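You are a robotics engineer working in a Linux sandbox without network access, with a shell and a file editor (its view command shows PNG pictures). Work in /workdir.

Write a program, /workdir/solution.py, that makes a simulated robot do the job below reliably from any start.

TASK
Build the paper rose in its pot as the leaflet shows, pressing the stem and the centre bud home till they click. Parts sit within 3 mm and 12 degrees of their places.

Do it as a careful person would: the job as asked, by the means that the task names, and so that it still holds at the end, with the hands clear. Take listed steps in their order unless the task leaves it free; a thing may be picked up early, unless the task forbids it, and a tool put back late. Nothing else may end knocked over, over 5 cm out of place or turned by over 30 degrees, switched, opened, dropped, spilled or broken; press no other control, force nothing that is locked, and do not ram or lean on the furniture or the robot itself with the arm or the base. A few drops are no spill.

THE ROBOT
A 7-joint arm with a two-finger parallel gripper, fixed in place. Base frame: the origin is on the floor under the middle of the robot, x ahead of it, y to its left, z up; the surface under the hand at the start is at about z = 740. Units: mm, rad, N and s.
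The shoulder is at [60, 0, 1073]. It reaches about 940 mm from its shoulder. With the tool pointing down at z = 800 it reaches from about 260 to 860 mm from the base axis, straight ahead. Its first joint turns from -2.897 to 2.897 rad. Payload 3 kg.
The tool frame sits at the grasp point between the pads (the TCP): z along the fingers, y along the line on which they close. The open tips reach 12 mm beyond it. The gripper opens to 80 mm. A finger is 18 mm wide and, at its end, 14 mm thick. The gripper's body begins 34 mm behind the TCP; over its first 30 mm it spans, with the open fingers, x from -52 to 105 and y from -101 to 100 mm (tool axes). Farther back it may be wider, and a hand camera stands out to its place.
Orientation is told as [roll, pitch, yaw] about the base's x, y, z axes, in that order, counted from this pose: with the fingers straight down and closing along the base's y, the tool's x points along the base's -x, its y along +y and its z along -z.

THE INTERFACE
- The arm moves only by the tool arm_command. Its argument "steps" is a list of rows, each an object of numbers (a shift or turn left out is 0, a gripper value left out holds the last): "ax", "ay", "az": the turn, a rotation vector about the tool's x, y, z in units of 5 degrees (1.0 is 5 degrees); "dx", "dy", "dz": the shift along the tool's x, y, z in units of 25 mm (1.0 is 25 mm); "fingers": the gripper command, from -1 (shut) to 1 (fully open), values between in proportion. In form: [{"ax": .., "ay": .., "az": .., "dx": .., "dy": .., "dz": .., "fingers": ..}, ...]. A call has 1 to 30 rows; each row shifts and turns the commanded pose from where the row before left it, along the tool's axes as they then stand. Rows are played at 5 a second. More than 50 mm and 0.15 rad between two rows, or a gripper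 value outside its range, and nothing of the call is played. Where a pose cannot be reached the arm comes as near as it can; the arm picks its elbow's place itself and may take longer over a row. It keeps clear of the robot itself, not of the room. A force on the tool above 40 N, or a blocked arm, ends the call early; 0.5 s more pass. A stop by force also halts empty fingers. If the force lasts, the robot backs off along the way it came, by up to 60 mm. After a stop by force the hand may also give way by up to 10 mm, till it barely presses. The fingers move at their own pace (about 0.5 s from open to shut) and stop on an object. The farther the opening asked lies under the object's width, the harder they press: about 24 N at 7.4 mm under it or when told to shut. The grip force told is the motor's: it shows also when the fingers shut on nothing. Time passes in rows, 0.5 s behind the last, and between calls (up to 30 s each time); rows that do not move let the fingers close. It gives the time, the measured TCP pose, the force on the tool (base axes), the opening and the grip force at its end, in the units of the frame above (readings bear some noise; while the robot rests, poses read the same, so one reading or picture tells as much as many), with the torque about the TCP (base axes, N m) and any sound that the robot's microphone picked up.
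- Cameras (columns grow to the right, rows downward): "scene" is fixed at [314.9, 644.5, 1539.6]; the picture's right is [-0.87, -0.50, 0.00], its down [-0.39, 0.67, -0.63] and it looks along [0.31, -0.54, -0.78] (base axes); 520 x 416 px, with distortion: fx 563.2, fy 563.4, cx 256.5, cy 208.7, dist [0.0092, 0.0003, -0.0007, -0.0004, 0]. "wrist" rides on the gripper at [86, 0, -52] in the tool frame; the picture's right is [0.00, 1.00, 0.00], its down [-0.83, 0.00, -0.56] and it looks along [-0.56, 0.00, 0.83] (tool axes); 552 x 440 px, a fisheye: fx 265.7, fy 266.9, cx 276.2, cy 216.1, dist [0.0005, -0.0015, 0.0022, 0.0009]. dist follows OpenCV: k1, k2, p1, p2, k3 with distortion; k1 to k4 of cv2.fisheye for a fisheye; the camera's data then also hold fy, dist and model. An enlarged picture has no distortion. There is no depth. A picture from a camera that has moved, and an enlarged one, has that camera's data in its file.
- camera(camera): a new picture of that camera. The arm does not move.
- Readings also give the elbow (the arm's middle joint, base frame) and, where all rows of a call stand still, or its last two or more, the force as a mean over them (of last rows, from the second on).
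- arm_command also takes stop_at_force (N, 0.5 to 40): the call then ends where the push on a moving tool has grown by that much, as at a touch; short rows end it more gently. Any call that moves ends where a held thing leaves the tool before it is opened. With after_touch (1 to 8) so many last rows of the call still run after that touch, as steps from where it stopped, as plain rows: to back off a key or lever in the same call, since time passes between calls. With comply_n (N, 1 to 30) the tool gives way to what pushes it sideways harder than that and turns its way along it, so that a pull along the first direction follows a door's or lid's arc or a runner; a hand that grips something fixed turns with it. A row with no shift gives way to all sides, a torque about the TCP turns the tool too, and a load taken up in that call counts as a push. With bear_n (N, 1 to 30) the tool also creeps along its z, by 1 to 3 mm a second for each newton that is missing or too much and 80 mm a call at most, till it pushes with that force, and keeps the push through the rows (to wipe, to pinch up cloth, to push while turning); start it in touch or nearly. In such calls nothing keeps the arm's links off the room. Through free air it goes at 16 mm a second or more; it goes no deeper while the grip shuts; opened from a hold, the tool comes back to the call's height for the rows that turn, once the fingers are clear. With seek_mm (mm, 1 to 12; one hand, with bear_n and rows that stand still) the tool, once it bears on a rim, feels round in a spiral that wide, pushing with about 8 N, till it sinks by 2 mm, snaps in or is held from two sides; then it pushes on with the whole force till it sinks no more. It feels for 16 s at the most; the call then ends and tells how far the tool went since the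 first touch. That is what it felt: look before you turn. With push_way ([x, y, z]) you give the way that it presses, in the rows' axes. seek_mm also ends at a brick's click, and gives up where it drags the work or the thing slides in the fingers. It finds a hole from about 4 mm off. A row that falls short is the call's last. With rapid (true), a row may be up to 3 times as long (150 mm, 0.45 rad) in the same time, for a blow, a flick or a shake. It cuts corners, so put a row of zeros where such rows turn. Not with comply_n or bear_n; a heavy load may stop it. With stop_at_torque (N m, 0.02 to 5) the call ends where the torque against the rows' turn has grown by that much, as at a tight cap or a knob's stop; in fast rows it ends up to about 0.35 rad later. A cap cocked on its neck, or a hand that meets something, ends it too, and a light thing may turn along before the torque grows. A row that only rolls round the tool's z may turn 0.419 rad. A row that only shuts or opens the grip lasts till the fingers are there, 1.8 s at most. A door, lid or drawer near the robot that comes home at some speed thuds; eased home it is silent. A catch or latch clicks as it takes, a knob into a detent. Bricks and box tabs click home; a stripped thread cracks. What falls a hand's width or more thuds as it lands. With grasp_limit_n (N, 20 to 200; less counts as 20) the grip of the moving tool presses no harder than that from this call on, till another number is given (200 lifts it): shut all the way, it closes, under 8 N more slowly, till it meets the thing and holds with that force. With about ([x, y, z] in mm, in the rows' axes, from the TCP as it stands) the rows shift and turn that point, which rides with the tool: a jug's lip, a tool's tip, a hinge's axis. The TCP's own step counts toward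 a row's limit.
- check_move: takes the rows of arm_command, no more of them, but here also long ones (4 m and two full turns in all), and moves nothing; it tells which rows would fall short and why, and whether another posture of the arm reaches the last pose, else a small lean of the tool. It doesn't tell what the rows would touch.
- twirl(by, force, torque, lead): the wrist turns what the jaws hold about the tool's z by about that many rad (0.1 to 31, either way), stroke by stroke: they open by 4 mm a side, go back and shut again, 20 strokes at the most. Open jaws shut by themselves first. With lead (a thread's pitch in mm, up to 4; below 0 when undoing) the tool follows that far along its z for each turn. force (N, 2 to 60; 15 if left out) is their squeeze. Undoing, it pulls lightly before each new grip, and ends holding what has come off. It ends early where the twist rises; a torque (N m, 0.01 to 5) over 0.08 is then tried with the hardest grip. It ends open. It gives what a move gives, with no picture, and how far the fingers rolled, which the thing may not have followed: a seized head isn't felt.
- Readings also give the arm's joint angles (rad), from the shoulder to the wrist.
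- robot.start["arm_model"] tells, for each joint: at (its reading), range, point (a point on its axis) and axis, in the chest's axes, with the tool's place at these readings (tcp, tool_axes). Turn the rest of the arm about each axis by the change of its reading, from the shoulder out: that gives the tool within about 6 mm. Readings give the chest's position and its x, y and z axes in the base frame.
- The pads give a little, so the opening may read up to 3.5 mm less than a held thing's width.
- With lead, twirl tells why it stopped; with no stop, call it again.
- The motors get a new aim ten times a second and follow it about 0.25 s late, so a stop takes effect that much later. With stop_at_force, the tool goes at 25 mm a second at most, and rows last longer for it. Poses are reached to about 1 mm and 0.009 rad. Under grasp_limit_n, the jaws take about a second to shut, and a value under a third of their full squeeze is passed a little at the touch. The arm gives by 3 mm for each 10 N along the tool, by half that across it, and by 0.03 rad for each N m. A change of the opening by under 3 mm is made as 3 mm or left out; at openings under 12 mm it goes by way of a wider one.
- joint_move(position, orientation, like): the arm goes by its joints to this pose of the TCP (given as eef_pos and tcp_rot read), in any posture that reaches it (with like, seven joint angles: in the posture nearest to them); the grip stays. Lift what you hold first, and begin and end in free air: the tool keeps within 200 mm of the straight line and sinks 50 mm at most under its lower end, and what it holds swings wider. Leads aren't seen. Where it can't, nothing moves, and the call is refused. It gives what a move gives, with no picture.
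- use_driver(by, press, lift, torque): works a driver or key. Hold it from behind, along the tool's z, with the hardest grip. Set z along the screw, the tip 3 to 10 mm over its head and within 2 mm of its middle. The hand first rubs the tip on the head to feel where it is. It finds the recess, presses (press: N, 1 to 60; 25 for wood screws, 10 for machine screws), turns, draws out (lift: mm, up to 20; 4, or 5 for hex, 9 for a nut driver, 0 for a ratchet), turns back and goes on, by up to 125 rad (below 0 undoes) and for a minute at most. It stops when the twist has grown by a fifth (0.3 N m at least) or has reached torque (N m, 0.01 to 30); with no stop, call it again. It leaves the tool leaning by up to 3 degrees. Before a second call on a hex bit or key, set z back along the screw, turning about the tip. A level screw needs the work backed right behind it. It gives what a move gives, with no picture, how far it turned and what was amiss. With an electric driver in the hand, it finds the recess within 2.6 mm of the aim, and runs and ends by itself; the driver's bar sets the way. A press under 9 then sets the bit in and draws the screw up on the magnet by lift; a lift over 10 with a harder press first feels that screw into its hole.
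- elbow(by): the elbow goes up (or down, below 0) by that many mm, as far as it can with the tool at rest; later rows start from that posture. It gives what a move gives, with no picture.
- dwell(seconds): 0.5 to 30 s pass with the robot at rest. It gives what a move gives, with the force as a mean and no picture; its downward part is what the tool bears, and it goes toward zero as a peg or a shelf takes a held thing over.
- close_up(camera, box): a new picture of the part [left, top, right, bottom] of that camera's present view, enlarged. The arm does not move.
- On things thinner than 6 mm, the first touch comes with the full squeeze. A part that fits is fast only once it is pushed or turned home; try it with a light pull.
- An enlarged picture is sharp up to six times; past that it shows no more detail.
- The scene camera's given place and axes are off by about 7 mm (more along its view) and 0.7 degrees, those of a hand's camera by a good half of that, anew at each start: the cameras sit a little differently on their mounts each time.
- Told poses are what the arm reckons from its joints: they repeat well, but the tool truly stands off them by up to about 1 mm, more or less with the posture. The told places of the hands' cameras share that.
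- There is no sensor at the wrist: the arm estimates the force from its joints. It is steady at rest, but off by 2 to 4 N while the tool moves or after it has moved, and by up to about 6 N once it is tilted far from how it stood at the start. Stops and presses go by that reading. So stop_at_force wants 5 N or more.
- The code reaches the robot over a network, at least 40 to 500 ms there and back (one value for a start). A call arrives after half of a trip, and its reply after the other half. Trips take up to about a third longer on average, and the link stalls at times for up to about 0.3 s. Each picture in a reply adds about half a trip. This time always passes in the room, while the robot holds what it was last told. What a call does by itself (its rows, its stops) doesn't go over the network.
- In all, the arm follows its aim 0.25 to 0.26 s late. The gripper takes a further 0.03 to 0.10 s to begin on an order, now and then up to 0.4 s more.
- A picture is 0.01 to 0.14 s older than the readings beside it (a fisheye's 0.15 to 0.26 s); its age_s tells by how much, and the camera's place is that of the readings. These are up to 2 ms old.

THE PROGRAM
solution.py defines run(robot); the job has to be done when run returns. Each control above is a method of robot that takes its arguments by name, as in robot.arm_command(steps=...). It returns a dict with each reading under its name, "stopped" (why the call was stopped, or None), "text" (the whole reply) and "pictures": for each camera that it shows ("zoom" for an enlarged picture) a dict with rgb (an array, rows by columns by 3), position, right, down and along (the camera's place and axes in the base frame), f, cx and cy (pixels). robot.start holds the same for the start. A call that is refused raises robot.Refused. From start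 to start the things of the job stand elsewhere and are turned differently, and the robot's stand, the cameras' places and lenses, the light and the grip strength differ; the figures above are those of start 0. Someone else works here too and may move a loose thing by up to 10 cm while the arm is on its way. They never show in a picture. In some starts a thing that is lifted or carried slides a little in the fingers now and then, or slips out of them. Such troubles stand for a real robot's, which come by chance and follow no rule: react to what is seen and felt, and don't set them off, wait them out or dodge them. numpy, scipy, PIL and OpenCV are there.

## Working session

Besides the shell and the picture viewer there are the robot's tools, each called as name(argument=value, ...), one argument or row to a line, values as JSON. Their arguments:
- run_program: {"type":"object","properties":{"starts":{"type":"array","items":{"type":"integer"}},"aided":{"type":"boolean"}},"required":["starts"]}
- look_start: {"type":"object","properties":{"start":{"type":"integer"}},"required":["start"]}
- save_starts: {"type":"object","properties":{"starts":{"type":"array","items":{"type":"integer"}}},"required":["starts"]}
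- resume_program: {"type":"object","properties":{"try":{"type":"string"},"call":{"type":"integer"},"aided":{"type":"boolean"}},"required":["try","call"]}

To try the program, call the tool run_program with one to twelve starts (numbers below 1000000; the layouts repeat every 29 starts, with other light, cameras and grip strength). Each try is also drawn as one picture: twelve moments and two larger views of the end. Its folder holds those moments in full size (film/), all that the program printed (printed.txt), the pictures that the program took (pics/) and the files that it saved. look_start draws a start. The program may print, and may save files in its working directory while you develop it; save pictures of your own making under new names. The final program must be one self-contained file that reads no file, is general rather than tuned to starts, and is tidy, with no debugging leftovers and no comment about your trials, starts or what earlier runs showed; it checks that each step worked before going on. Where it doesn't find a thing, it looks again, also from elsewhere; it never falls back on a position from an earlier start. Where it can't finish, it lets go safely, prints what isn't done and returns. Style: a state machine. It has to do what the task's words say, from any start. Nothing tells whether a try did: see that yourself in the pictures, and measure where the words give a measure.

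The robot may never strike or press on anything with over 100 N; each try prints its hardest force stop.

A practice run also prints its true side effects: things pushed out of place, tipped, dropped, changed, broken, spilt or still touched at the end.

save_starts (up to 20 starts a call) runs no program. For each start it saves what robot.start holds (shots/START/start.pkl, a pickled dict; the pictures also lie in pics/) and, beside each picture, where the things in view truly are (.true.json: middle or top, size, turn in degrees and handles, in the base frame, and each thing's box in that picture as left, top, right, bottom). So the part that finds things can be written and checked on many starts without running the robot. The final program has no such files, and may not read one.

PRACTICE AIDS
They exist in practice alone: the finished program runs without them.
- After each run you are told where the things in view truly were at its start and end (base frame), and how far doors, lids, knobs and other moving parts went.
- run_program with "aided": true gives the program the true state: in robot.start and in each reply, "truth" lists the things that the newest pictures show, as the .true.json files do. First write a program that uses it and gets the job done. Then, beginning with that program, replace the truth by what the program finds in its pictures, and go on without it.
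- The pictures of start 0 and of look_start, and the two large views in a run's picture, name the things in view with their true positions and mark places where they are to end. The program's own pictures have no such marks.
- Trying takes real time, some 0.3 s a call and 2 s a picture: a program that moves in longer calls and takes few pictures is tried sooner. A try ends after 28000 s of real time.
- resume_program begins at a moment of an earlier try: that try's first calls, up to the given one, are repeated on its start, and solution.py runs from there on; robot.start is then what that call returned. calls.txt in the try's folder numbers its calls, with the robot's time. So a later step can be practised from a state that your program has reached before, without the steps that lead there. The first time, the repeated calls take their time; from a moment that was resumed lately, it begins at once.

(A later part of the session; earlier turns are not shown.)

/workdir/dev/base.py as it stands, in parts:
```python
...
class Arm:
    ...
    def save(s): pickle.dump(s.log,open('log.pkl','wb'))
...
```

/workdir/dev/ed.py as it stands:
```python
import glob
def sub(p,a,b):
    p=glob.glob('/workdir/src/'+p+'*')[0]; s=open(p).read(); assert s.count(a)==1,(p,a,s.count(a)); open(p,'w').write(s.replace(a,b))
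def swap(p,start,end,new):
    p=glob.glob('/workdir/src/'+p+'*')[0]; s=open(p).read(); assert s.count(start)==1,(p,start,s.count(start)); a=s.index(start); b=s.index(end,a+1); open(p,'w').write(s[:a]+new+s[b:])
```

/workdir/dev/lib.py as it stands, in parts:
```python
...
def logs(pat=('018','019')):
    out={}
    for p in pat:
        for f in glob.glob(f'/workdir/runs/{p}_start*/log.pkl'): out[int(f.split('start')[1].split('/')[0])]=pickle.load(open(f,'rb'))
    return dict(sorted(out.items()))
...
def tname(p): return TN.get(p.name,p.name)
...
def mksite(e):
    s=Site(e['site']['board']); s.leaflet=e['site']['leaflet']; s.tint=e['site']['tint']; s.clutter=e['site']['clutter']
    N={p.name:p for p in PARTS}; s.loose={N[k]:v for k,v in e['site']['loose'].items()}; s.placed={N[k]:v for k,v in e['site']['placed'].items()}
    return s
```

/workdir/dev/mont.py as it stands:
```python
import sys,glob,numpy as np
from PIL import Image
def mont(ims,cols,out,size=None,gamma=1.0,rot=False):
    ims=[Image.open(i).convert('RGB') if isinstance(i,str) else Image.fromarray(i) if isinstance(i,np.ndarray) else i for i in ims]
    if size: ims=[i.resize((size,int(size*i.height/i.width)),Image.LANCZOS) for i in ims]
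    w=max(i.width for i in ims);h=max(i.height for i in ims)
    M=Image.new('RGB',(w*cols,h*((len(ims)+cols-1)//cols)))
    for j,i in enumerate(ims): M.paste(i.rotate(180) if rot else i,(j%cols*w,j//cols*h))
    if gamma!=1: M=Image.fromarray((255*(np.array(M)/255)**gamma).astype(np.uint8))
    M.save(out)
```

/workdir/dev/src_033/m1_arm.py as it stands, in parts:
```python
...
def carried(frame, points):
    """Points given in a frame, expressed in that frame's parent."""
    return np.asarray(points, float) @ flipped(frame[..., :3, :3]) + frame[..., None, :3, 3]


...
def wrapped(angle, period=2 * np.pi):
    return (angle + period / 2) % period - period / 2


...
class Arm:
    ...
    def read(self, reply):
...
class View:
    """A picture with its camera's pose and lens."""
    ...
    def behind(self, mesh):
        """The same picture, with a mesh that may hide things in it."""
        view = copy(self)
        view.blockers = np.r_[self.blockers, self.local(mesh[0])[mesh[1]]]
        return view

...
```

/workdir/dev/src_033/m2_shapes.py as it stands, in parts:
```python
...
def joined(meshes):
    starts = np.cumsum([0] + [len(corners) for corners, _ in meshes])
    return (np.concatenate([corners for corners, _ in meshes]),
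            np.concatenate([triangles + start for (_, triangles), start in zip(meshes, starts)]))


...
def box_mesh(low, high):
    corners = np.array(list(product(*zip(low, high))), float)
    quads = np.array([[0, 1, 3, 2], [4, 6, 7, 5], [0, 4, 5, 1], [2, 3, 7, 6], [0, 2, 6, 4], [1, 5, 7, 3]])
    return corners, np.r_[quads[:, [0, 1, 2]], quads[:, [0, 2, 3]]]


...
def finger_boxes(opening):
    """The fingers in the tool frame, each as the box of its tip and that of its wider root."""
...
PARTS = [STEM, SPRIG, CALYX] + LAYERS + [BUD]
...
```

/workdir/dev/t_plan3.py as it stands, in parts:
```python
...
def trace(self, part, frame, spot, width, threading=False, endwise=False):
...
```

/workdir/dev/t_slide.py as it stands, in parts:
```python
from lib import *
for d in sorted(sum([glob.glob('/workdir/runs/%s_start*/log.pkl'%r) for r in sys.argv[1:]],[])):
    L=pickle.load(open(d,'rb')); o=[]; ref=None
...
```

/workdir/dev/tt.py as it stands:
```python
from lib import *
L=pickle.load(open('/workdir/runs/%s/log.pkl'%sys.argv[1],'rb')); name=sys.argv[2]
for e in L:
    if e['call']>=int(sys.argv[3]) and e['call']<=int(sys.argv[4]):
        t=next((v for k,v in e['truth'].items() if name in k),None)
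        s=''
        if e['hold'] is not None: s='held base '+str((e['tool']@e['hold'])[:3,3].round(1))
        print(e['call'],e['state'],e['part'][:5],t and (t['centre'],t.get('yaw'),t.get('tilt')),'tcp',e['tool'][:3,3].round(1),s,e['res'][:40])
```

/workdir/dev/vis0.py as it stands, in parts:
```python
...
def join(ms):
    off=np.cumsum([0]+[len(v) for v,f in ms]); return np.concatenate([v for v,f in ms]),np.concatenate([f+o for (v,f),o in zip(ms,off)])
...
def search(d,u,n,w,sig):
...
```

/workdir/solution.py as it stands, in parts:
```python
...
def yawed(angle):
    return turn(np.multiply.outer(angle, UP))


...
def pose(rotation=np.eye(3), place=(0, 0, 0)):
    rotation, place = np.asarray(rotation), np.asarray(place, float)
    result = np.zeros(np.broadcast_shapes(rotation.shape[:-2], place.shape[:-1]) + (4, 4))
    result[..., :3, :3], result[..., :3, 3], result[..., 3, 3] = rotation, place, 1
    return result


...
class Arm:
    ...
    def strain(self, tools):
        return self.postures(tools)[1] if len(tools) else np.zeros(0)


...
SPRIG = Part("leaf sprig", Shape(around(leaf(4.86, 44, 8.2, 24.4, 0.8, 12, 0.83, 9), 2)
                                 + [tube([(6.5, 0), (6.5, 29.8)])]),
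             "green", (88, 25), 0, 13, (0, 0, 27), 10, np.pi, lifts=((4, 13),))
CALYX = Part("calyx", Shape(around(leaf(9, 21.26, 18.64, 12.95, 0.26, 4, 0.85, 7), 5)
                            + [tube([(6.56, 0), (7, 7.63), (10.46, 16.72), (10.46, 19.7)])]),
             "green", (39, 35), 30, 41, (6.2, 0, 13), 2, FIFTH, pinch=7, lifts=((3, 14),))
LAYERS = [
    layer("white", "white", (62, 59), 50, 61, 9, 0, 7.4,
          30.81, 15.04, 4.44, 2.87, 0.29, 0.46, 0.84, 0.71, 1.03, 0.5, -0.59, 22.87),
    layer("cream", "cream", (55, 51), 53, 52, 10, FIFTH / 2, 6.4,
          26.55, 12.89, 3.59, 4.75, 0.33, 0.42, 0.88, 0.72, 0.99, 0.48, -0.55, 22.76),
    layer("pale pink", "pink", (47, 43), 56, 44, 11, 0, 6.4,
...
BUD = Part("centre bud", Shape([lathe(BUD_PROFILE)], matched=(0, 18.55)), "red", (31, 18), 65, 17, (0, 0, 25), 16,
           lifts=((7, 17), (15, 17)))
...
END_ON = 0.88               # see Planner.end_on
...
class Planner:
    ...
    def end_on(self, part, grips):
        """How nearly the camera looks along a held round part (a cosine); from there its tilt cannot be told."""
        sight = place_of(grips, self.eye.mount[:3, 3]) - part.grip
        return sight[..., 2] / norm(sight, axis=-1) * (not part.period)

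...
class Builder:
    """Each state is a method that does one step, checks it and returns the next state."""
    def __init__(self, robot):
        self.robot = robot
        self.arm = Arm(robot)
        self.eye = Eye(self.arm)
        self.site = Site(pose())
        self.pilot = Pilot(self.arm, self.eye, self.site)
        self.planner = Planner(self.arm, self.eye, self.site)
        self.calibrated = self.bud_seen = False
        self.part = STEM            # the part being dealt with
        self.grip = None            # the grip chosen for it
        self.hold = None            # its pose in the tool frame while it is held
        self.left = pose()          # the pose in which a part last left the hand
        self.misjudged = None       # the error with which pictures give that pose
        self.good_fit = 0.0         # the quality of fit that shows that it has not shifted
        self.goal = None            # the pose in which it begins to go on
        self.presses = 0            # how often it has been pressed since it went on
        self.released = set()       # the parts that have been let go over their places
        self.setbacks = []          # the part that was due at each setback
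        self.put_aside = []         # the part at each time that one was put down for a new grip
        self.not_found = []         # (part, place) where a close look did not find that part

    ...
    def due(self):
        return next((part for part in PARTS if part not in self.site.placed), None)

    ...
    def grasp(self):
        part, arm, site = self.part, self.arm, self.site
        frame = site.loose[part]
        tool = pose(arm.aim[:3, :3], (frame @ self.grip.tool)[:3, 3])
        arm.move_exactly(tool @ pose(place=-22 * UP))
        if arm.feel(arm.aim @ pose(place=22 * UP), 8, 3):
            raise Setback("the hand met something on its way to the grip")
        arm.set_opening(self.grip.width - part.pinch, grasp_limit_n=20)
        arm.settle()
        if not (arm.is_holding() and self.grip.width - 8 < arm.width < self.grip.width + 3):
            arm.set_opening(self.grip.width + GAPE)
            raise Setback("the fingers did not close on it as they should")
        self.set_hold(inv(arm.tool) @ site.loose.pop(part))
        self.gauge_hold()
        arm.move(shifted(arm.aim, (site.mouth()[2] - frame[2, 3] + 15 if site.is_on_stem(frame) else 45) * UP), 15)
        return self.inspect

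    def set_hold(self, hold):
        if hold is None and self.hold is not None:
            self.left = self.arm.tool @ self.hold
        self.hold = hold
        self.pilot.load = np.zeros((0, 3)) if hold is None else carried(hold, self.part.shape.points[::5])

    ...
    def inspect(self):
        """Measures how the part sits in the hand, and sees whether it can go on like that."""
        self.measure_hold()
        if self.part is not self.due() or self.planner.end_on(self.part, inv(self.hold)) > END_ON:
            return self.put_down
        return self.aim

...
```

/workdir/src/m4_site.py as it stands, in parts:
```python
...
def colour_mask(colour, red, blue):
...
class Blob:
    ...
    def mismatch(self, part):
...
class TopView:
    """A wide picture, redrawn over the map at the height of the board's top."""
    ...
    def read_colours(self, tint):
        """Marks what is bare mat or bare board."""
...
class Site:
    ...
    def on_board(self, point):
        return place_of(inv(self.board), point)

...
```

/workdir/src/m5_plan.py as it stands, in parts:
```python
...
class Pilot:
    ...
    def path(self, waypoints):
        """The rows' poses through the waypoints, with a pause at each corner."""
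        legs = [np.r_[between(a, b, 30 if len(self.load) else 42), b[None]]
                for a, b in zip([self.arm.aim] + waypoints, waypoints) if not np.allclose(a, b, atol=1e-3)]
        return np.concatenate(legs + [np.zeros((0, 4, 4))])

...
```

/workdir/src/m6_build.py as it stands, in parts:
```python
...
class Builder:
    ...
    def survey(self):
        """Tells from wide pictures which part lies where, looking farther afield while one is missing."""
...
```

```bash
cd /workdir/dev; python - <<'E'
import glob,re,collections
D=collections.defaultdict(list)
for d in sorted(glob.glob('/workdir/runs/02[3-9]_start*/trace.txt')+glob.glob('/workdir/runs/03[1-3]_start*/trace.txt')):
    w0=None
    for l in open(d):
        if l[0]==' ': continue
        w=l.split(); m=re.search(r' w([\d.]+)/(\d+)',l)
        if not m: continue
        W,F=float(m[1]),int(m[2])
        if w[2]=='grasp': w0=W; seq=[]
        if w[2] in('inspect','aim','thread') and w0 and F>1:
            D[w[3]].append(round(W-w0,1))
            if W-w0<-.7: print(d[14:25],w[2],w[3],w0,W,F,l[l.index('SETBACK'):].strip()[:50] if 'SETBACK' in l else '')
for k,v in D.items(): print(k,len(v),min(v),max(v))
E
grep -c DBG ../src/m5_plan.py
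```

```text
029_start10 thread pale 41.0 40.3 16 
029_start7/ aim calyx 38.8 37.8 19 
029_start7/ thread calyx 38.8 37.8 19 
031_start21 thread calyx 39.1 38.4 12 SETBACK it has shifted in the hand
031_start21 inspect calyx 39.1 38.4 12 
031_start21 aim calyx 39.1 38.4 12 
031_start21 thread calyx 39.1 38.4 12 
031_start21 aim calyx 39.1 35.4 5 
031_start21 thread calyx 39.1 35.4 6 SETBACK it has shifted in the hand
031_start21 inspect calyx 40.5 39.1 14 
031_start21 aim calyx 40.5 39.1 14 
031_start21 thread calyx 40.5 39.1 14 
031_start21 aim deep 33.7 33.0 9 
031_start21 thread deep 33.7 33.0 10 
031_start21 aim centr 15.6 0.0 17 SETBACK a move ended early: the held thing left th
032_start24 aim leaf 13.3 12.5 18 
032_start24 thread leaf 13.3 12.5 18 SETBACK it has shifted in the hand
032_start24 inspect leaf 13.3 12.5 18 
032_start24 aim leaf 13.3 12.5 18 
032_start24 thread leaf 13.3 12.5 17 
032_start26 thread leaf 13.0 12.2 22 
032_start31 inspect deep 33.9 33.1 18 
032_start31 aim deep 33.9 33.1 18 
032_start31 thread deep 33.9 32.2 20 
032_start40 aim white 57.5 56.5 14 
032_start40 thread white 57.5 56.5 14 
032_start41 thread white 57.0 56.3 11 
033_start29 aim pale 40.9 40.0 17 
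033_start29 thread pale 40.9 40.0 16 
033_start32 aim calyx 38.8 37.2 14 
033_start32 thread calyx 38.8 37.2 14 SETBACK it has shifted in the hand
033_start32 inspect calyx 38.8 37.2 14 
033_start33 inspect white 59.0 57.4 14 
033_start33 aim white 59.0 57.4 13 
033_start33 thread white 59.0 57.4 14 
033_start33 aim cream 49.1 48.2 10 
033_start33 thread cream 49.1 48.2 11 
033_start34 aim calyx 38.8 37.6 13 
033_start34 thread calyx 38.8 37.2 12 
033_start35 thread pale 41.2 40.5 14 
033_start35 aim deep 33.0 32.2 16 
033_start35 thread deep 33.0 32.2 14 
stem 109 0.0 0.0
leaf 99 -0.8 0.0
calyx 164 -3.7 0.0
white 81 -1.6 0.3
cream 79 -0.9 0.0
pale 80 -0.9 0.0
deep 81 -1.7 0.0
red 100 0.0 0.0
centr 106 -15.6 0.3
0
```

```bash
cd /workdir/dev; python - <<'E'
from ed import *
sub('m6','''        if self.part is not self.due() or self.planner.end_on(self.part, inv(self.hold)) > END_ON:
            return self.put_down
''','''        slipping = self.arm.width < self.closed_on - 1.4
        if slipping or self.part is not self.due() or self.planner.end_on(self.part, inv(self.hold)) > END_ON:
            return self.put_down
''')
sub('m6','''        self.set_hold(inv(arm.tool) @ site.loose.pop(part))
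''','''        self.closed_on = arm.width
        self.set_hold(inv(arm.tool) @ site.loose.pop(part))
''')
sub('m6','''        self.hold = None            # its pose''','''        self.closed_on = 0.0        # the opening at which the fingers stopped on it
        self.hold = None            # its pose''')
sub('m6','''self.put_aside = []         # the part at each time that one was put down for a new grip''','''self.put_aside = []         # the part at each time that one was put down, pushed or turned''')
E
cat sab.py; cat > sab2.py <<'E'


# ---- harness: wrong turns and forced sweeps
_aim, _reach, DONE = Builder.aim, Builder.reach, set()
def aim(self):
    r = _aim(self)
    if self.part in LAYERS and r == self.thread:
        g = self.goal @ pose(yawed(rad([20, -25, 33, -17, 27][(LAYERS.index(self.part) + int(self.site.pot[1, 3])) % 5])))
        if np.isfinite(self.arm.strain((g @ inv(self.hold))[None])[0]): self.goal = g
    return r
def reach(self):
    if self.part not in DONE and self.part in (SPRIG, CALYX, LAYERS[0], LAYERS[4], BUD):
        DONE.add(self.part); return self.sweep
    return _reach(self)
Builder.aim, Builder.reach = aim, reach
E
cd ..; cat > mk.sh <<'E'
#!/bin/bash
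cd /workdir; cat src/m[1-6]*.py > solution.py
if [ "$1" = sab ]; then cat dev/sab.py >> solution.py; echo "FALL = '$2'.split()" >> solution.py; fi
if [ "$1" = with ]; then cat dev/$2.py >> solution.py; fi
[ "$1" = final ] || cat dev/spy.py >> solution.py; python -m py_compile solution.py && wc -l solution.py
E
./mk.sh with sab2
```

```text
# ---- development: lets chosen parts fall on purpose, to practise recovery
_inspect = Builder.inspect; FELL = set()
def inspect(self):
    if self.part in FELL or self.part.name[:2] not in FALL: return _inspect(self)
    FELL.add(self.part); rnd = np.random.default_rng(int(self.site.board[0, 3] * 100) + len(FELL))
    spot = self.planner.put_downs(self.part, self.hold)[0][:3, 3].copy(); spot[2] = self.site.board[2, 3] + 78
    R = (yawed(rad(np.arange(0, 360, 20)))[:, None] @ turn(np.outer(rad([-105, -95, -85, -70]), [0, 1, 0])) @ HAND_DOWN).reshape(-1, 3, 3)
    R = np.r_[R, (yawed(rad(np.arange(0, 360, 20)))[:, None] @ turn(np.outer(rad([105, 95, 85, 70]), [0, 1, 0])) @ HAND_DOWN).reshape(-1, 3, 3)]
    T = pose(R, spot); room = Room(self.site)
    c = self.arm.strain(T) - 30 * tilt_of(T @ self.hold) + np.where(room.gap(T, self.pilot.points(), room.wide) > 5, 0, np.inf) + rnd.random(len(T))
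    for t in T[ranked(c)[:8]]:
        if self.pilot.travel(t): break
    self.arm.set_opening(self.grip.width + GAPE); self.arm.settle()
    raise Setback("SAB %.0f" % np.degrees(tilt_of(self.arm.tool @ self.hold)))
Builder.inspect = inspect
2075 solution.py
```

run_program(
  starts=[29,42,43,44],
  aided=true,
)

```text
start 29: the program ran to its end; ended at 1391 s after 999 calls; force stops 0; side effects: none; picture: runs/034_start29/film.png
truly, at the start (base frame, mm): leaf sprig middle [686.0, 428.0, 764.0], turned -109.0 degrees; green calyx middle [460.0, 68.0, 750.0], turned -34.0 degrees; white petal layer middle [622.0, -5.0, 760.0], turned 178.0 degrees; cream petal layer middle [605.0, 373.0, 760.0], turned 100.0 degrees; pale pink petal layer middle [564.0, 282.0, 760.0], turned -62.0 degrees; deep pink petal layer middle [597.0, -76.0, 760.0], turned -47.0 degrees; red petal layer middle [693.0, 333.0, 760.0], turned 164.0 degrees; rose stem middle [687.0, 295.0, 798.0], turned -90.0 degrees; centre bud middle [569.0, 177.0, 757.0], turned -18.0 degrees; plaster-filled flower pot middle [657.0, 190.0, 774.0], turned -90.0 degrees; rose project board middle [617.0, 190.0, 754.0], turned -90.0 degrees
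truly, at the end (base frame, mm): leaf sprig middle [657.0, 190.0, 814.0], turned -99.0 degrees; green calyx middle [657.0, 192.0, 839.0], turned 93.0 degrees; white petal layer middle [657.0, 190.0, 860.0], turned -138.0 degrees; cream petal layer middle [657.0, 190.0, 863.0], turned -101.0 degrees; pale pink petal layer middle [657.0, 190.0, 866.0], turned -32.0 degrees; deep pink petal layer middle [657.0, 190.0, 869.0], turned -17.0 degrees; red petal layer middle [657.0, 190.0, 872.0], turned -163.0 degrees; centre bud middle [657.0, 190.0, 880.0], turned 178.0 degrees; plaster-filled flower pot middle [657.0, 190.0, 774.0], turned -90.0 degrees; rose project board middle [617.0, 190.0, 754.0], turned -90.0 degrees; rose leaflet middle [876.0, 156.0, 873.0], turned -90.0 degrees
leaf sprig: it has shifted in the hand; red: it has shifted in the hand; The rose is built.

start 42: the program ran to its end; ended at 1471 s after 1033 calls; force stops 0; side effects: none; picture: runs/034_start42/film.png
truly, at the start (base frame, mm): leaf sprig middle [308.0, 692.0, 764.0], turned 67.0 degrees; green calyx middle [363.0, 784.0, 759.0], turned 115.0 degrees; white petal layer middle [360.0, 370.0, 751.0], turned 147.0 degrees; cream petal layer middle [204.0, 717.0, 760.0], turned 142.0 degrees; pale pink petal layer middle [722.0, 457.0, 760.0], turned -128.0 degrees; deep pink petal layer middle [580.0, 330.0, 760.0], turned -131.0 degrees; red petal layer middle [552.0, 530.0, 760.0], turned 122.0 degrees; rose stem middle [419.0, 694.0, 798.0], turned -45.0 degrees; centre bud middle [350.0, 570.0, 757.0], turned 41.0 degrees; plaster-filled flower pot middle [472.0, 599.0, 774.0], turned -45.0 degrees; rose project board middle [443.0, 571.0, 754.0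], turned -45.0 degrees
truly, at the end (base frame, mm): leaf sprig middle [472.0, 599.0, 814.0], turned -49.0 degrees; green calyx middle [472.0, 601.0, 839.0], turned 82.0 degrees; white petal layer middle [472.0, 598.0, 860.0], turned 0.0 degrees; cream petal layer middle [472.0, 598.0, 863.0], turned 94.0 degrees; pale pink petal layer middle [472.0, 598.0, 866.0], turned -116.0 degrees; deep pink petal layer middle [472.0, 599.0, 869.0], turned 169.0 degrees; red petal layer middle [471.0, 599.0, 872.0], turned 25.0 degrees; centre bud middle [472.0, 599.0, 880.0], turned -17.0 degrees; plaster-filled flower pot middle [472.0, 599.0, 774.0], turned -45.0 degrees; rose project board middle [443.0, 571.0, 754.0], turned -45.0 degrees; rose leaflet middle [648.0, 774.0, 873.0], turned -42.0 degrees
cream: a move ended early: stopped in row 3: the; pale pink: a move ended early: the held thing le; centre bud: a move ended early: stopped in row 1; The rose is built.

start 43: the program ran to its end; ended at 897 s after 739 calls; force stops 0; side effects: none; picture: runs/034_start43/film.png
truly, at the start (base frame, mm): leaf sprig middle [416.0, 718.0, 764.0], turned -72.0 degrees; green calyx middle [337.0, 621.0, 759.0], turned 180.0 degrees; white petal layer middle [688.0, 361.0, 760.0], turned 88.0 degrees; cream petal layer middle [312.0, 535.0, 760.0], turned -155.0 degrees; pale pink petal layer middle [600.0, 278.0, 760.0], turned -114.0 degrees; deep pink petal layer middle [477.0, 379.0, 760.0], turned -43.0 degrees; red petal layer middle [547.0, 453.0, 760.0], turned 115.0 degrees; rose stem middle [454.0, 659.0, 798.0], turned -45.0 degrees; centre bud middle [422.0, 534.0, 757.0], turned 143.0 degrees; rose project board middle [479.0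, 535.0, 754.0], turned -45.0 degrees; plaster-filled flower pot middle [507.0, 564.0, 774.0], turned -45.0 degrees
truly, at the end (base frame, mm): leaf sprig middle [507.0, 564.0, 814.0], turned -45.0 degrees; green calyx middle [505.0, 564.0, 839.0], turned 171.0 degrees; white petal layer middle [749.0, 297.0, 751.0], turned 88.0 degrees; cream petal layer middle [312.0, 535.0, 760.0], turned -155.0 degrees; pale pink petal layer middle [600.0, 278.0, 760.0], turned -114.0 degrees; deep pink petal layer middle [477.0, 379.0, 760.0], turned -43.0 degrees; red petal layer middle [547.0, 453.0, 760.0], turned 115.0 degrees; rose stem middle [507.0, 564.0, 824.0], turned 27.0 degrees; centre bud middle [423.0, 536.0, 757.0], turned 58.0 degrees; plaster-filled flower pot middle [507.0, 564.0, 774.0], turned -45.0 degrees; rose project board middle [479.0, 535.0, 754.0], turned -45.0 degrees
leaf sprig: it has shifted in the hand; white: it is not where it was expected; white: it is not where it was expected; white: it is not where it was expected; white: it is not where it was expected; white: no viewpoint is in reach; white: it is not where it was expected; white: it is not where it was expected; white: no viewpoint is in reach; white: no viewpoint is in reach; white: it is not where it was expected; white: it is not where it was expected; white: no viewpoint is in reach; white: no viewpoint is in reach; white: no viewpoint is in reach; Not done: white, cream, pale pink, deep pink, re

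start 44: the program ran to its end; ended at 1150 s after 933 calls; force stops 0; side effects: none; picture: runs/034_start44/film.png
truly, at the start (base frame, mm): leaf sprig middle [613.0, 341.0, 764.0], turned -107.0 degrees; green calyx middle [781.0, 325.0, 759.0], turned 7.0 degrees; white petal layer middle [661.0, 6.0, 760.0], turned -157.0 degrees; cream petal layer middle [636.0, 483.0, 760.0], turned -56.0 degrees; pale pink petal layer middle [776.0, 59.0, 760.0], turned 171.0 degrees; deep pink petal layer middle [579.0, -83.0, 760.0], turned 149.0 degrees; red petal layer middle [544.0, 19.0, 760.0], turned 116.0 degrees; rose stem middle [737.0, 295.0, 798.0], turned -90.0 degrees; centre bud middle [627.0, 188.0, 757.0], turned -132.0 degrees; plaster-filled flower pot middle [707.0, 190.0, 774.0], turned -90.0 degrees; rose project board middle [667.0, 190.0, 754.0], turned -90.0 degrees
truly, at the end (base frame, mm): leaf sprig middle [707.0, 190.0, 814.0], turned -90.0 degrees; green calyx middle [708.0, 192.0, 839.0], turned 54.0 degrees; white petal layer middle [707.0, 190.0, 860.0], turned -162.0 degrees; cream petal layer middle [707.0, 190.0, 863.0], turned -72.0 degrees; pale pink petal layer middle [707.0, 190.0, 866.0], turned 165.0 degrees; deep pink petal layer middle [707.0, 190.0, 869.0], turned -91.0 degrees; red petal layer middle [707.0, 190.0, 872.0], turned 126.0 degrees; centre bud middle [707.0, 190.0, 880.0], turned -48.0 degrees; plaster-filled flower pot middle [707.0, 190.0, 774.0], turned -90.0 degrees; rose project board middle [667.0, 190.0, 754.0], turned -90.0 degrees; rose leaflet middle [935.0, 211.0, 873.0], turned -84.0 degrees
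The rose is built.
```

```bash
cd /workdir/dev; cat > yaws.py <<'E'
from lib import *
for d in sorted(glob.glob('/workdir/runs/%s_start*'%sys.argv[1])):
    L=pickle.load(open(d+'/log.pkl','rb')); T=[l for l in open(d+'/trace.txt') if l[0]!=' ']; print(d)
    for e,l in zip(L,T):
        if e['state'] in sys.argv[2].split():
            t=e['truth']; py=t['plaster-filled flower pot']['yaw']
            print(' ',e['call'],e['state'],e['part'][:5],[int(wrapped(t[tname(p)]['yaw']-py,180 if p is SPRIG else 72)) for p in PARTS[1:8] if tname(p) in t and norm(np.subtract(t[tname(p)]['centre'],t['plaster-filled flower pot']['centre'])[:2])<4],l.split('tilt')[0].split()[-1],e['res'][:50])
E
python yaws.py 034 "verify twist" | cut -c1-120
```

```text
/workdir/runs/034_start29
  95 verify stem [] w14.4/0 
  209 verify leaf  [72] w21.0/0 
  232 verify leaf  [-2] w0.1/0 
  364 verify calyx [-2, 0] w49.6/0 
  455 verify white [-2, 0, -26] w69.0/0 
  463 twist white [-2, 0, -1] w68.9/0 
  476 verify white [-2, 0, -1] w68.9/0 
  539 verify cream [-2, 0, -1, 32] w59.9/0 
  547 twist cream [-4, -30, 26, -15] w59.9/0 
  558 verify cream [-4, -30, 26, -15] w59.9/0 
  566 twist cream [-4, -22, 35, 0] w60.1/0 
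  582 verify cream [-4, -22, 35, 0] w60.1/0 
  636 verify pale  [-4, -22, 35, 0, -19] w51.9/0 
  644 twist pale  [-4, -22, 35, 0, 0] w51.8/0 
  660 verify pale  [-4, -22, 35, 0, 0] w51.8/0 
  732 verify deep  [-4, -22, 35, 0, 0, 27] w43.3/0 
  740 twist deep  [-10, -33, 23, -11, -14, 1] w43.4/0 
  753 verify deep  [-10, -33, 23, -11, -14, 1] w43.4/0 
  869 verify red p [-9, -33, 23, -11, -14, 1, 20] w35.4/0 
  877 twist red p [-9, -33, 23, -11, -14, 1, -1] w35.1/0 
  893 verify red p [-9, -33, 23, -11, -14, 1, -1] w35.1/0 
  981 verify centr [-9, -33, 23, -11, -14, 1, -1] w25.5/0 
/workdir/runs/034_start42
  111 verify stem [] w0.0/25 
  209 verify leaf  [1] w21.1/0 
  294 verify calyx [1, 1] w48.8/0 
  386 verify white [1, 1, -17] w69.2/0 
  394 twist white [1, 2, -1] w69.6/0 
  410 verify white [1, 2, -1] w69.6/0 
  522 verify cream [1, 2, -1, 26] w60.3/0 
  530 twist cream [-4, -17, -26, -4] w59.9/0 
  546 verify cream [-4, -17, -26, -4] w59.9/0 
  649 verify pale  [-4, -17, -26, -4, 21] w52.2/0 
  657 twist pale  [-4, -17, -27, -5, 0] w51.4/0 
  673 verify pale  [-4, -17, -27, -5, 0] w51.4/0 
  728 verify deep  [-4, -17, -27, -5, 0, -24] w43.7/0 
  736 twist deep  [-4, -17, -27, -5, 1, -1] w43.3/0 
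  751 verify deep  [-4, -17, -27, -5, 1, -1] w43.3/0 
  857 verify red p [-4, -17, -27, -5, 1, -1, 33] w35.9/0 
  865 twist red p [-4, -17, -27, -5, 1, -2, -1] w35.5/0 
  881 verify red p [-4, -17, -27, -5, 1, -2, -1] w35.5/0 
  1015 verify centr [-4, -17, -27, -5, 1, -2, -1] w25.5/0 
/workdir/runs/034_start43
  102 verify stem [] w14.4/0 
  216 verify leaf  [0] w21.3/0 
  303 verify calyx [0, 0] w48.7/0 
/workdir/runs/034_start44
  97 verify stem [] w14.4/0 
  197 verify leaf  [0] w21.3/0 
  287 verify calyx [0, 0] w49.0/0 
  372 verify white [0, 0, 25] w68.8/0 
  380 twist white [0, -3, -1] w68.8/0 
  396 verify white [0, -3, -1] w68.8/0 
  458 verify cream [0, -3, -1, 19] w59.7/0 
  466 twist cream [-8, -21, -21, -3] w59.7/0 
  482 verify cream [-8, -21, -21, -3] w59.7/0 
  539 verify pale  [-8, -21, -21, -3, -24] w52.4/0 
  547 twist pale  [-3, 0, 3, 21, 3] w51.7/0 
  563 verify pale  [-3, 0, 3, 21, 3] w51.7/0 
  629 verify deep  [-3, 0, 3, 21, 3, 33] w43.7/0 
  637 twist deep  [0, 0, 0, 18, -33, -1] w43.7/0 
  653 verify deep  [0, 0, 0, 18, -33, -1] w43.7/0 
  742 verify red p [0, 0, 0, 18, -33, -1, -17] w35.7/0 
  750 twist red p [0, 0, 0, 18, -33, -1, 0] w35.0/0 
  766 verify red p [0, 0, 0, 18, -33, -1, 0] w35.0/0 
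  915 verify centr [0, 0, 0, 18, -33, -1, 0] w25.5/0 
```

```bash
cd /workdir/dev; grep -n "white" ../runs/034_start43/trace.txt | cut -c1-200 | head -20; python tt.py 034_start43 white 280 420
```

```text
54:311 t372 locate white cpu4.3 w48.7/0 tilt-0 [whi q0.74 -2.9,-1.2,0.1 0,-0,16] 
55:319 t372 reach white cpu0.0 w48.7/0 tilt-0  
56:319 t410 sweep white cpu15.0 w0.0/0 tilt-0  
57:328 t423 survey white cpu1.1 w0.0/0 tilt+8  
58:341 t433 locate white cpu7.7 w0.0/0 tilt-30 [whi q0.31 0.6,2.9,-2.5 5,4,-4] SETBACK it is not where it was expected
59:350 t442 recover white cpu0.1 w0.0/0 tilt-30  
60:351 t454 survey white cpu0.9 w0.0/0 tilt+8  
61:363 t468 locate white cpu5.4 w0.0/0 tilt+15 [whi q0.36 0.4,1.3,-0.5 2,-2,-3] SETBACK it is not where it was expected
62:374 t474 recover white cpu0.1 w0.0/0 tilt+15  
63:375 t490 survey white cpu1.0 w0.0/0 tilt+8  
64:389 t503 locate white cpu8.4 w0.0/0 tilt+15 [whi q0.28 1.4,-1.1,-0.7 3,5,1] SETBACK it is not where it was expected
65:400 t512 recover white cpu0.1 w0.0/0 tilt+15  
66:401 t527 find_board white cpu1.1 w0.0/0 tilt+8  
67:415 t548 calibrate white cpu8.6 w0.0/0 tilt+0 [pot q0.64 1.0,3.2,-0.0 -0,0,-0] 
68:436 t568 survey white cpu1.2 w0.0/0 tilt+8  
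69:448 t580 locate white cpu7.6 w0.0/0 tilt+15 [whi q0.31 2.5,1.0,-4.4 0,0,1] SETBACK it is not where it was expected
70:459 t588 recover white cpu0.1 w0.0/0 tilt+15  
71:460 t603 survey white cpu1.0 w0.0/0 tilt+8  
72:473 t603 locate white cpu0.1 w0.0/0 tilt+8  SETBACK no viewpoint is in reach
73:473 t604 recover white cpu0.0 w0.0/0 tilt+8  
286 thread calyx ([688.0, 361.0, 760.0], 88.0, 0) tcp [503.9 556.6 846. ] held base [507.6 563.  829.8] 
300 release calyx ([688.0, 361.0, 760.0], 88.0, 0) tcp [502.6 556.2 870.7]  
303 verify calyx ([688.0, 361.0, 760.0], 88.0, 0) tcp [523.7 648.1 915.7]  
311 locate white ([688.0, 361.0, 760.0], 88.0, 0) tcp [768.  355.4 855. ]  
319 reach white ([688.0, 361.0, 760.0], 88.0, 0) tcp [768.  355.4 855. ]  
319 sweep white ([749.0, 297.0, 751.0], 88.0, 0) tcp [715.9 317.9 800.9]  
328 survey white ([749.0, 297.0, 751.0], 88.0, 0) tcp [ 275.2  661.7 1031.9]  
341 locate white ([749.0, 297.0, 751.0], 88.0, 0) tcp [675.5 543.6 867.6]  SETBACK it is not where it was expected
350 recover white ([749.0, 297.0, 751.0], 88.0, 0) tcp [675.4 543.6 896.8]  
351 survey white ([749.0, 297.0, 751.0], 88.0, 0) tcp [ 275.7  661.  1031.7]  
363 locate white ([749.0, 297.0, 751.0], 88.0, 0) tcp [695.4 499.3 830.9]  SETBACK it is not where it was expected
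374 recover white ([749.0, 297.0, 751.0], 88.0, 0) tcp [694.9 499.2 861.3]  
375 survey white ([749.0, 297.0, 751.0], 88.0, 0) tcp [ 276.   661.  1031.8]  
389 locate white ([749.0, 297.0, 751.0], 88.0, 0) tcp [566.6 596.5 861.9]  SETBACK it is not where it was expected
400 recover white ([749.0, 297.0, 751.0], 88.0, 0) tcp [567.  596.3 891.6]  
401 find_board white ([749.0, 297.0, 751.0], 88.0, 0) tcp [ 263.6  660.3 1031.3]  
415 calibrate white ([749.0, 297.0, 751.0], 88.0, 0) tcp [ 477.1  526.5 1064.7]  
```

```bash
cd /workdir/dev; python - <<'E'
from lib import *
from PIL import Image
d='/workdir/runs/034_start43/'; L=pickle.load(open(d+'log.pkl','rb'))
calls=open(d+'calls.txt').read().split('\n'); print('\n'.join(c[:100] for c in calls[328:342]))
fs=sorted(glob.glob(d+'pics/*wrist.json')); print(len(fs),fs[20:40])
E
```

```text
329 411.9 s arm_command
330 413.8 s joint_move
331 415.6 s joint_move
332 416.6 s dwell
333 416.7 s camera
334 416.9 s check_move
335 419.0 s arm_command
336 420.0 s dwell
337 420.1 s camera
338 420.2 s check_move
339 422.2 s arm_command
340 423.3 s dwell
341 423.4 s camera
342 426.7 s joint_move
67 ['/workdir/runs/034_start43/pics/429_wrist.json', '/workdir/runs/034_start43/pics/433_wrist.json', '/workdir/runs/034_start43/pics/452_wrist.json', '/workdir/runs/034_start43/pics/456_wrist.json', '/workdir/runs/034_start43/pics/460_wrist.json', '/workdir/runs/034_start43/pics/486_wrist.json', '/workdir/runs/034_start43/pics/490_wrist.json', '/workdir/runs/034_start43/pics/494_wrist.json', '/workdir/runs/034_start43/pics/512_wrist.json', '/workdir/runs/034_start43/pics/516_wrist.json', '/workdir/runs/034_start43/pics/521_wrist.json', '/workdir/runs/034_start43/pics/526_wrist.json', '/workdir/runs/034_start43/pics/530_wrist.json', '/workdir/runs/034_start43/pics/534_wrist.json',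 '/workdir/runs/034_start43/pics/549_wrist.json', '/workdir/runs/034_start43/pics/553_wrist.json', '/workdir/runs/034_start43/pics/557_wrist.json', '/workdir/runs/034_start43/pics/583_wrist.json', '/workdir/runs/034_start43/pics/587_wrist.json', '/workdir/runs/034_start43/pics/591_wrist.json']
```

View /workdir/runs/034_start43/film.png

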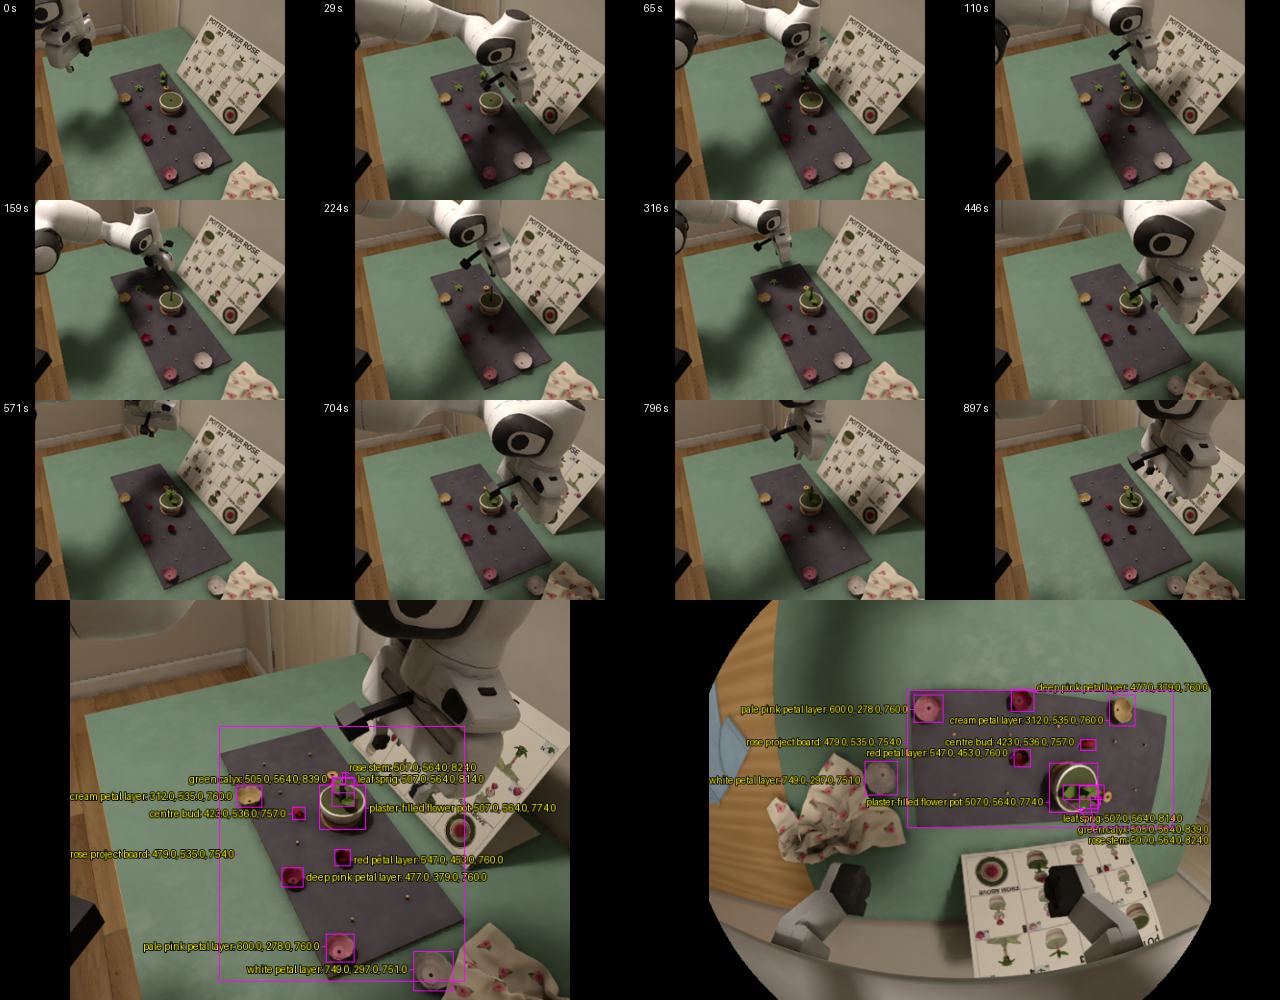

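```bash
cd /workdir/dev; cat > t_sv.py <<'E'
from lib import *
from PIL import Image
def wides(d,L,i):
    out=[]
    for f in sorted(glob.glob(d+'pics/*wrist.json')):
        n=int(os.path.basename(f).split('_')[0])
        if L[i]['call']<n<=L[i+1]['call']+1:
            S=json.load(open(f)); S['rgb']=np.array(Image.open(f[:-4]+'png').convert('RGB')); v=View(S); out.append(v)
    return out
if __name__=='__main__':
    d='/workdir/runs/%s/'%sys.argv[1]; L=pickle.load(open(d+'log.pkl','rb'))
    print([os.path.basename(f) for f in sorted(glob.glob(d+'pics/*.png')) if 325<int(os.path.basename(f)[:3])<370])
E
python t_sv.py 034_start43; grep -n "camera" ../runs/034_start43/calls.txt | head -12; ls ../runs/034_start43/pics/*wrist.png | head -14 | xargs -n1 basename
```

```text
['328_zoom.png', '337_zoom.png', '346_zoom.png', '350_zoom.png', '354_zoom.png', '358_zoom.png']
1:1 0.1 s camera
5:5 5.2 s camera
9:9 8.5 s camera
13:13 11.8 s camera
40:40 40.3 s camera
44:44 43.6 s camera
48:48 46.9 s camera
143:143 168.7 s camera
147:147 172.1 s camera
151:151 175.5 s camera
244:244 296.7 s camera
248:248 300.1 s camera
000_wrist.png
006_wrist.png
010_wrist.png
015_wrist.png
046_wrist.png
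051_wrist.png
055_wrist.png
169_wrist.png
173_wrist.png
177_wrist.png
279_wrist.png
284_wrist.png
288_wrist.png
374_wrist.png
```

```bash
cd /workdir/dev; cat > t_sv.py <<'E'
from lib import *
from PIL import Image
def wides(d,L,i):
    calls=[int(l.split()[0]) for l in open(d+'calls.txt') if l.split()[-1]=='camera']
    fs=sorted(glob.glob(d+'pics/*wrist.json')+glob.glob(d+'pics/*scene.json'),key=lambda f:int(os.path.basename(f).split('_')[0]))[2:]; assert len(fs)==len(calls),(len(fs),len(calls))
    out=[]; e=L[i]
    for n,f in zip(calls,fs):
        if e['call']<n<=L[i+1]['call']:
            S=json.load(open(f)); S['rgb']=np.array(Image.open(f[:-4]+'png').convert('RGB')); v=View(S)
            v.camera=v.told@inv(L[0]['mount'])@e['mount']; c,t=joined([box_mesh(*b) for b in finger_boxes(e['width'])])
            out.append(v.behind((carried(v.camera@inv(e['mount']),c),t)))
    return out
if __name__=='__main__':
    d='/workdir/runs/%s/'%sys.argv[1]; L=pickle.load(open(d+'log.pkl','rb')); i=next(i for i,e in enumerate(L) if e['call']==int(sys.argv[2]) and e['state']=='survey')
    V=wides(d,L,i); s=mksite(L[i]); B=s.survey(V); ims=[]
    for b in B: print(b.colour,s.on_board(b.place).round(),b.size.round(),'%.1f'%b.doubt,[(p.name[:5],round(b.mismatch(p),1)) for p in PARTS if b.mismatch(p)<12])
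    for v in V:
        t=TopView(v,s.board); t.read_colours(s.tint); m=colour_mask('white',t.red,t.blue)&(t.steepness>.55); m=ndimage.binary_opening(ndimage.binary_closing(m&~t.bare,iterations=2),iterations=2)
        ims.append(np.vstack([t.rgb[::-1],np.dstack([m*255,m*255,t.bare*120]).astype(np.uint8)[::-1]]))
    Image.fromarray(np.hstack(ims[:3])).save('/tmp/m.png')
E
python t_sv.py 034_start43 328
```

```text
pink [270. -97.  12.] [50. 47.] 0.0 [('pale ', np.float64(0.6)), ('deep ', np.float64(4.3)), ('red p', np.float64(5.8)), ('centr', np.float64(7.0))]
pink [-39. -40.  12.] [36. 21.] 0.0 [('pale ', np.float64(6.8)), ('deep ', np.float64(3.7)), ('red p', np.float64(1.6)), ('centr', np.float64(1.2))]
cream [-118. -117.   12.] [62. 55.] 0.0 [('cream', np.float64(0.9))]
pink [ 113. -112.   12.] [45. 40.] 0.0 [('pale ', np.float64(6.6)), ('deep ', np.float64(1.1)), ('red p', np.float64(3.4)), ('centr', np.float64(4.9))]
pink [109.  -8.  12.] [35. 32.] 0.0 [('pale ', np.float64(6.1)), ('deep ', np.float64(3.8)), ('red p', np.float64(1.1)), ('centr', np.float64(2.9))]
cream [-104.   70.   12.] [33. 28.] 0.0 [('cream', np.float64(4.7))]
pink [423.  16.   3.] [15. 13.] 6.0 [('centr', np.float64(10.5))]
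pink [420.  44.   3.] [16.  9.] 6.0 [('centr', np.float64(11.5))]
pink [354. 128.   3.] [18. 16.] 6.0 [('red p', np.float64(11.4)), ('centr', np.float64(9.0))]
pink [405. 123.   3.] [14. 11.] 6.0 [('centr', np.float64(10.6))]
pink [476.  45.   3.] [17. 11.] 6.0 [('centr', np.float64(10.8))]
pink [456. 102.   3.] [23. 13.] 6.0 [('red p', np.float64(11.8)), ('centr', np.float64(10.2))]
cream [442. 119.   3.] [17. 13.] 6.0 []
pink [541. 206.   3.] [19. 12.] 5.0 [('red p', np.float64(11.9)), ('centr', np.float64(9.8))]
white [-150.  192.    3.] [33. 29.] 5.9 [('white', np.float64(11.6))]
pink [444. 172.   3.] [19. 13.] 6.0 [('red p', np.float64(11.5)), ('centr', np.float64(8.7))]
white [ 48. 209.   3.] [62. 45.] 5.8 [('white', np.float64(7.2))]
cream [489. 146.   3.] [102.  46.] 6.0 [('cream', np.float64(10.4))]
white [-101.  186.    3.] [43. 19.] 6.1 []
white [-49. 195.   3.] [45. 28.] 5.7 [('white', np.float64(10.1))]
green [ 31. 243.   3.] [37. 15.] 6.0 [('calyx', np.float64(10.2))]
white [200. 266.   3.] [239.  97.] 6.0 []
cream [545. 189.   3.] [30. 22.] 6.0 []
cream [156. 218.   3.] [50. 28.] 6.7 [('cream', np.float64(9.7))]
white [-238.  289.    3.] [30. 11.] 6.0 []
pink [ 12. 292.   3.] [27. 20.] 6.0 [('pale ', np.float64(11.5)), ('deep ', np.float64(11.0)), ('red p', np.float64(9.0)), ('centr', np.float64(8.7))]
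white [-22. 259.   3.] [54. 24.] 6.0 [('white', np.float64(10.7))]
white [-91. 255.   3.] [69. 22.] 6.0 [('white', np.float64(11.0))]
white [-61. 289.   3.] [14. 11.] 6.0 []
white [-26. 322.   3.] [23. 13.] 6.0 []
green [ 83. 250.   3.] [26. 17.] 6.0 [('calyx', np.float64(10.6))]
white [-73. 316.   3.] [23. 19.] 6.0 []
white [-168.  235.    3.] [22. 14.] 7.6 []
white [ -1. 324.   3.] [111.  43.] 6.9 [('white', np.float64(11.3))]
pink [169. 233.   3.] [22. 11.] 8.3 [('centr', np.float64(11.0))]
white [-208.  333.    3.] [37. 18.] 8.5 []
```

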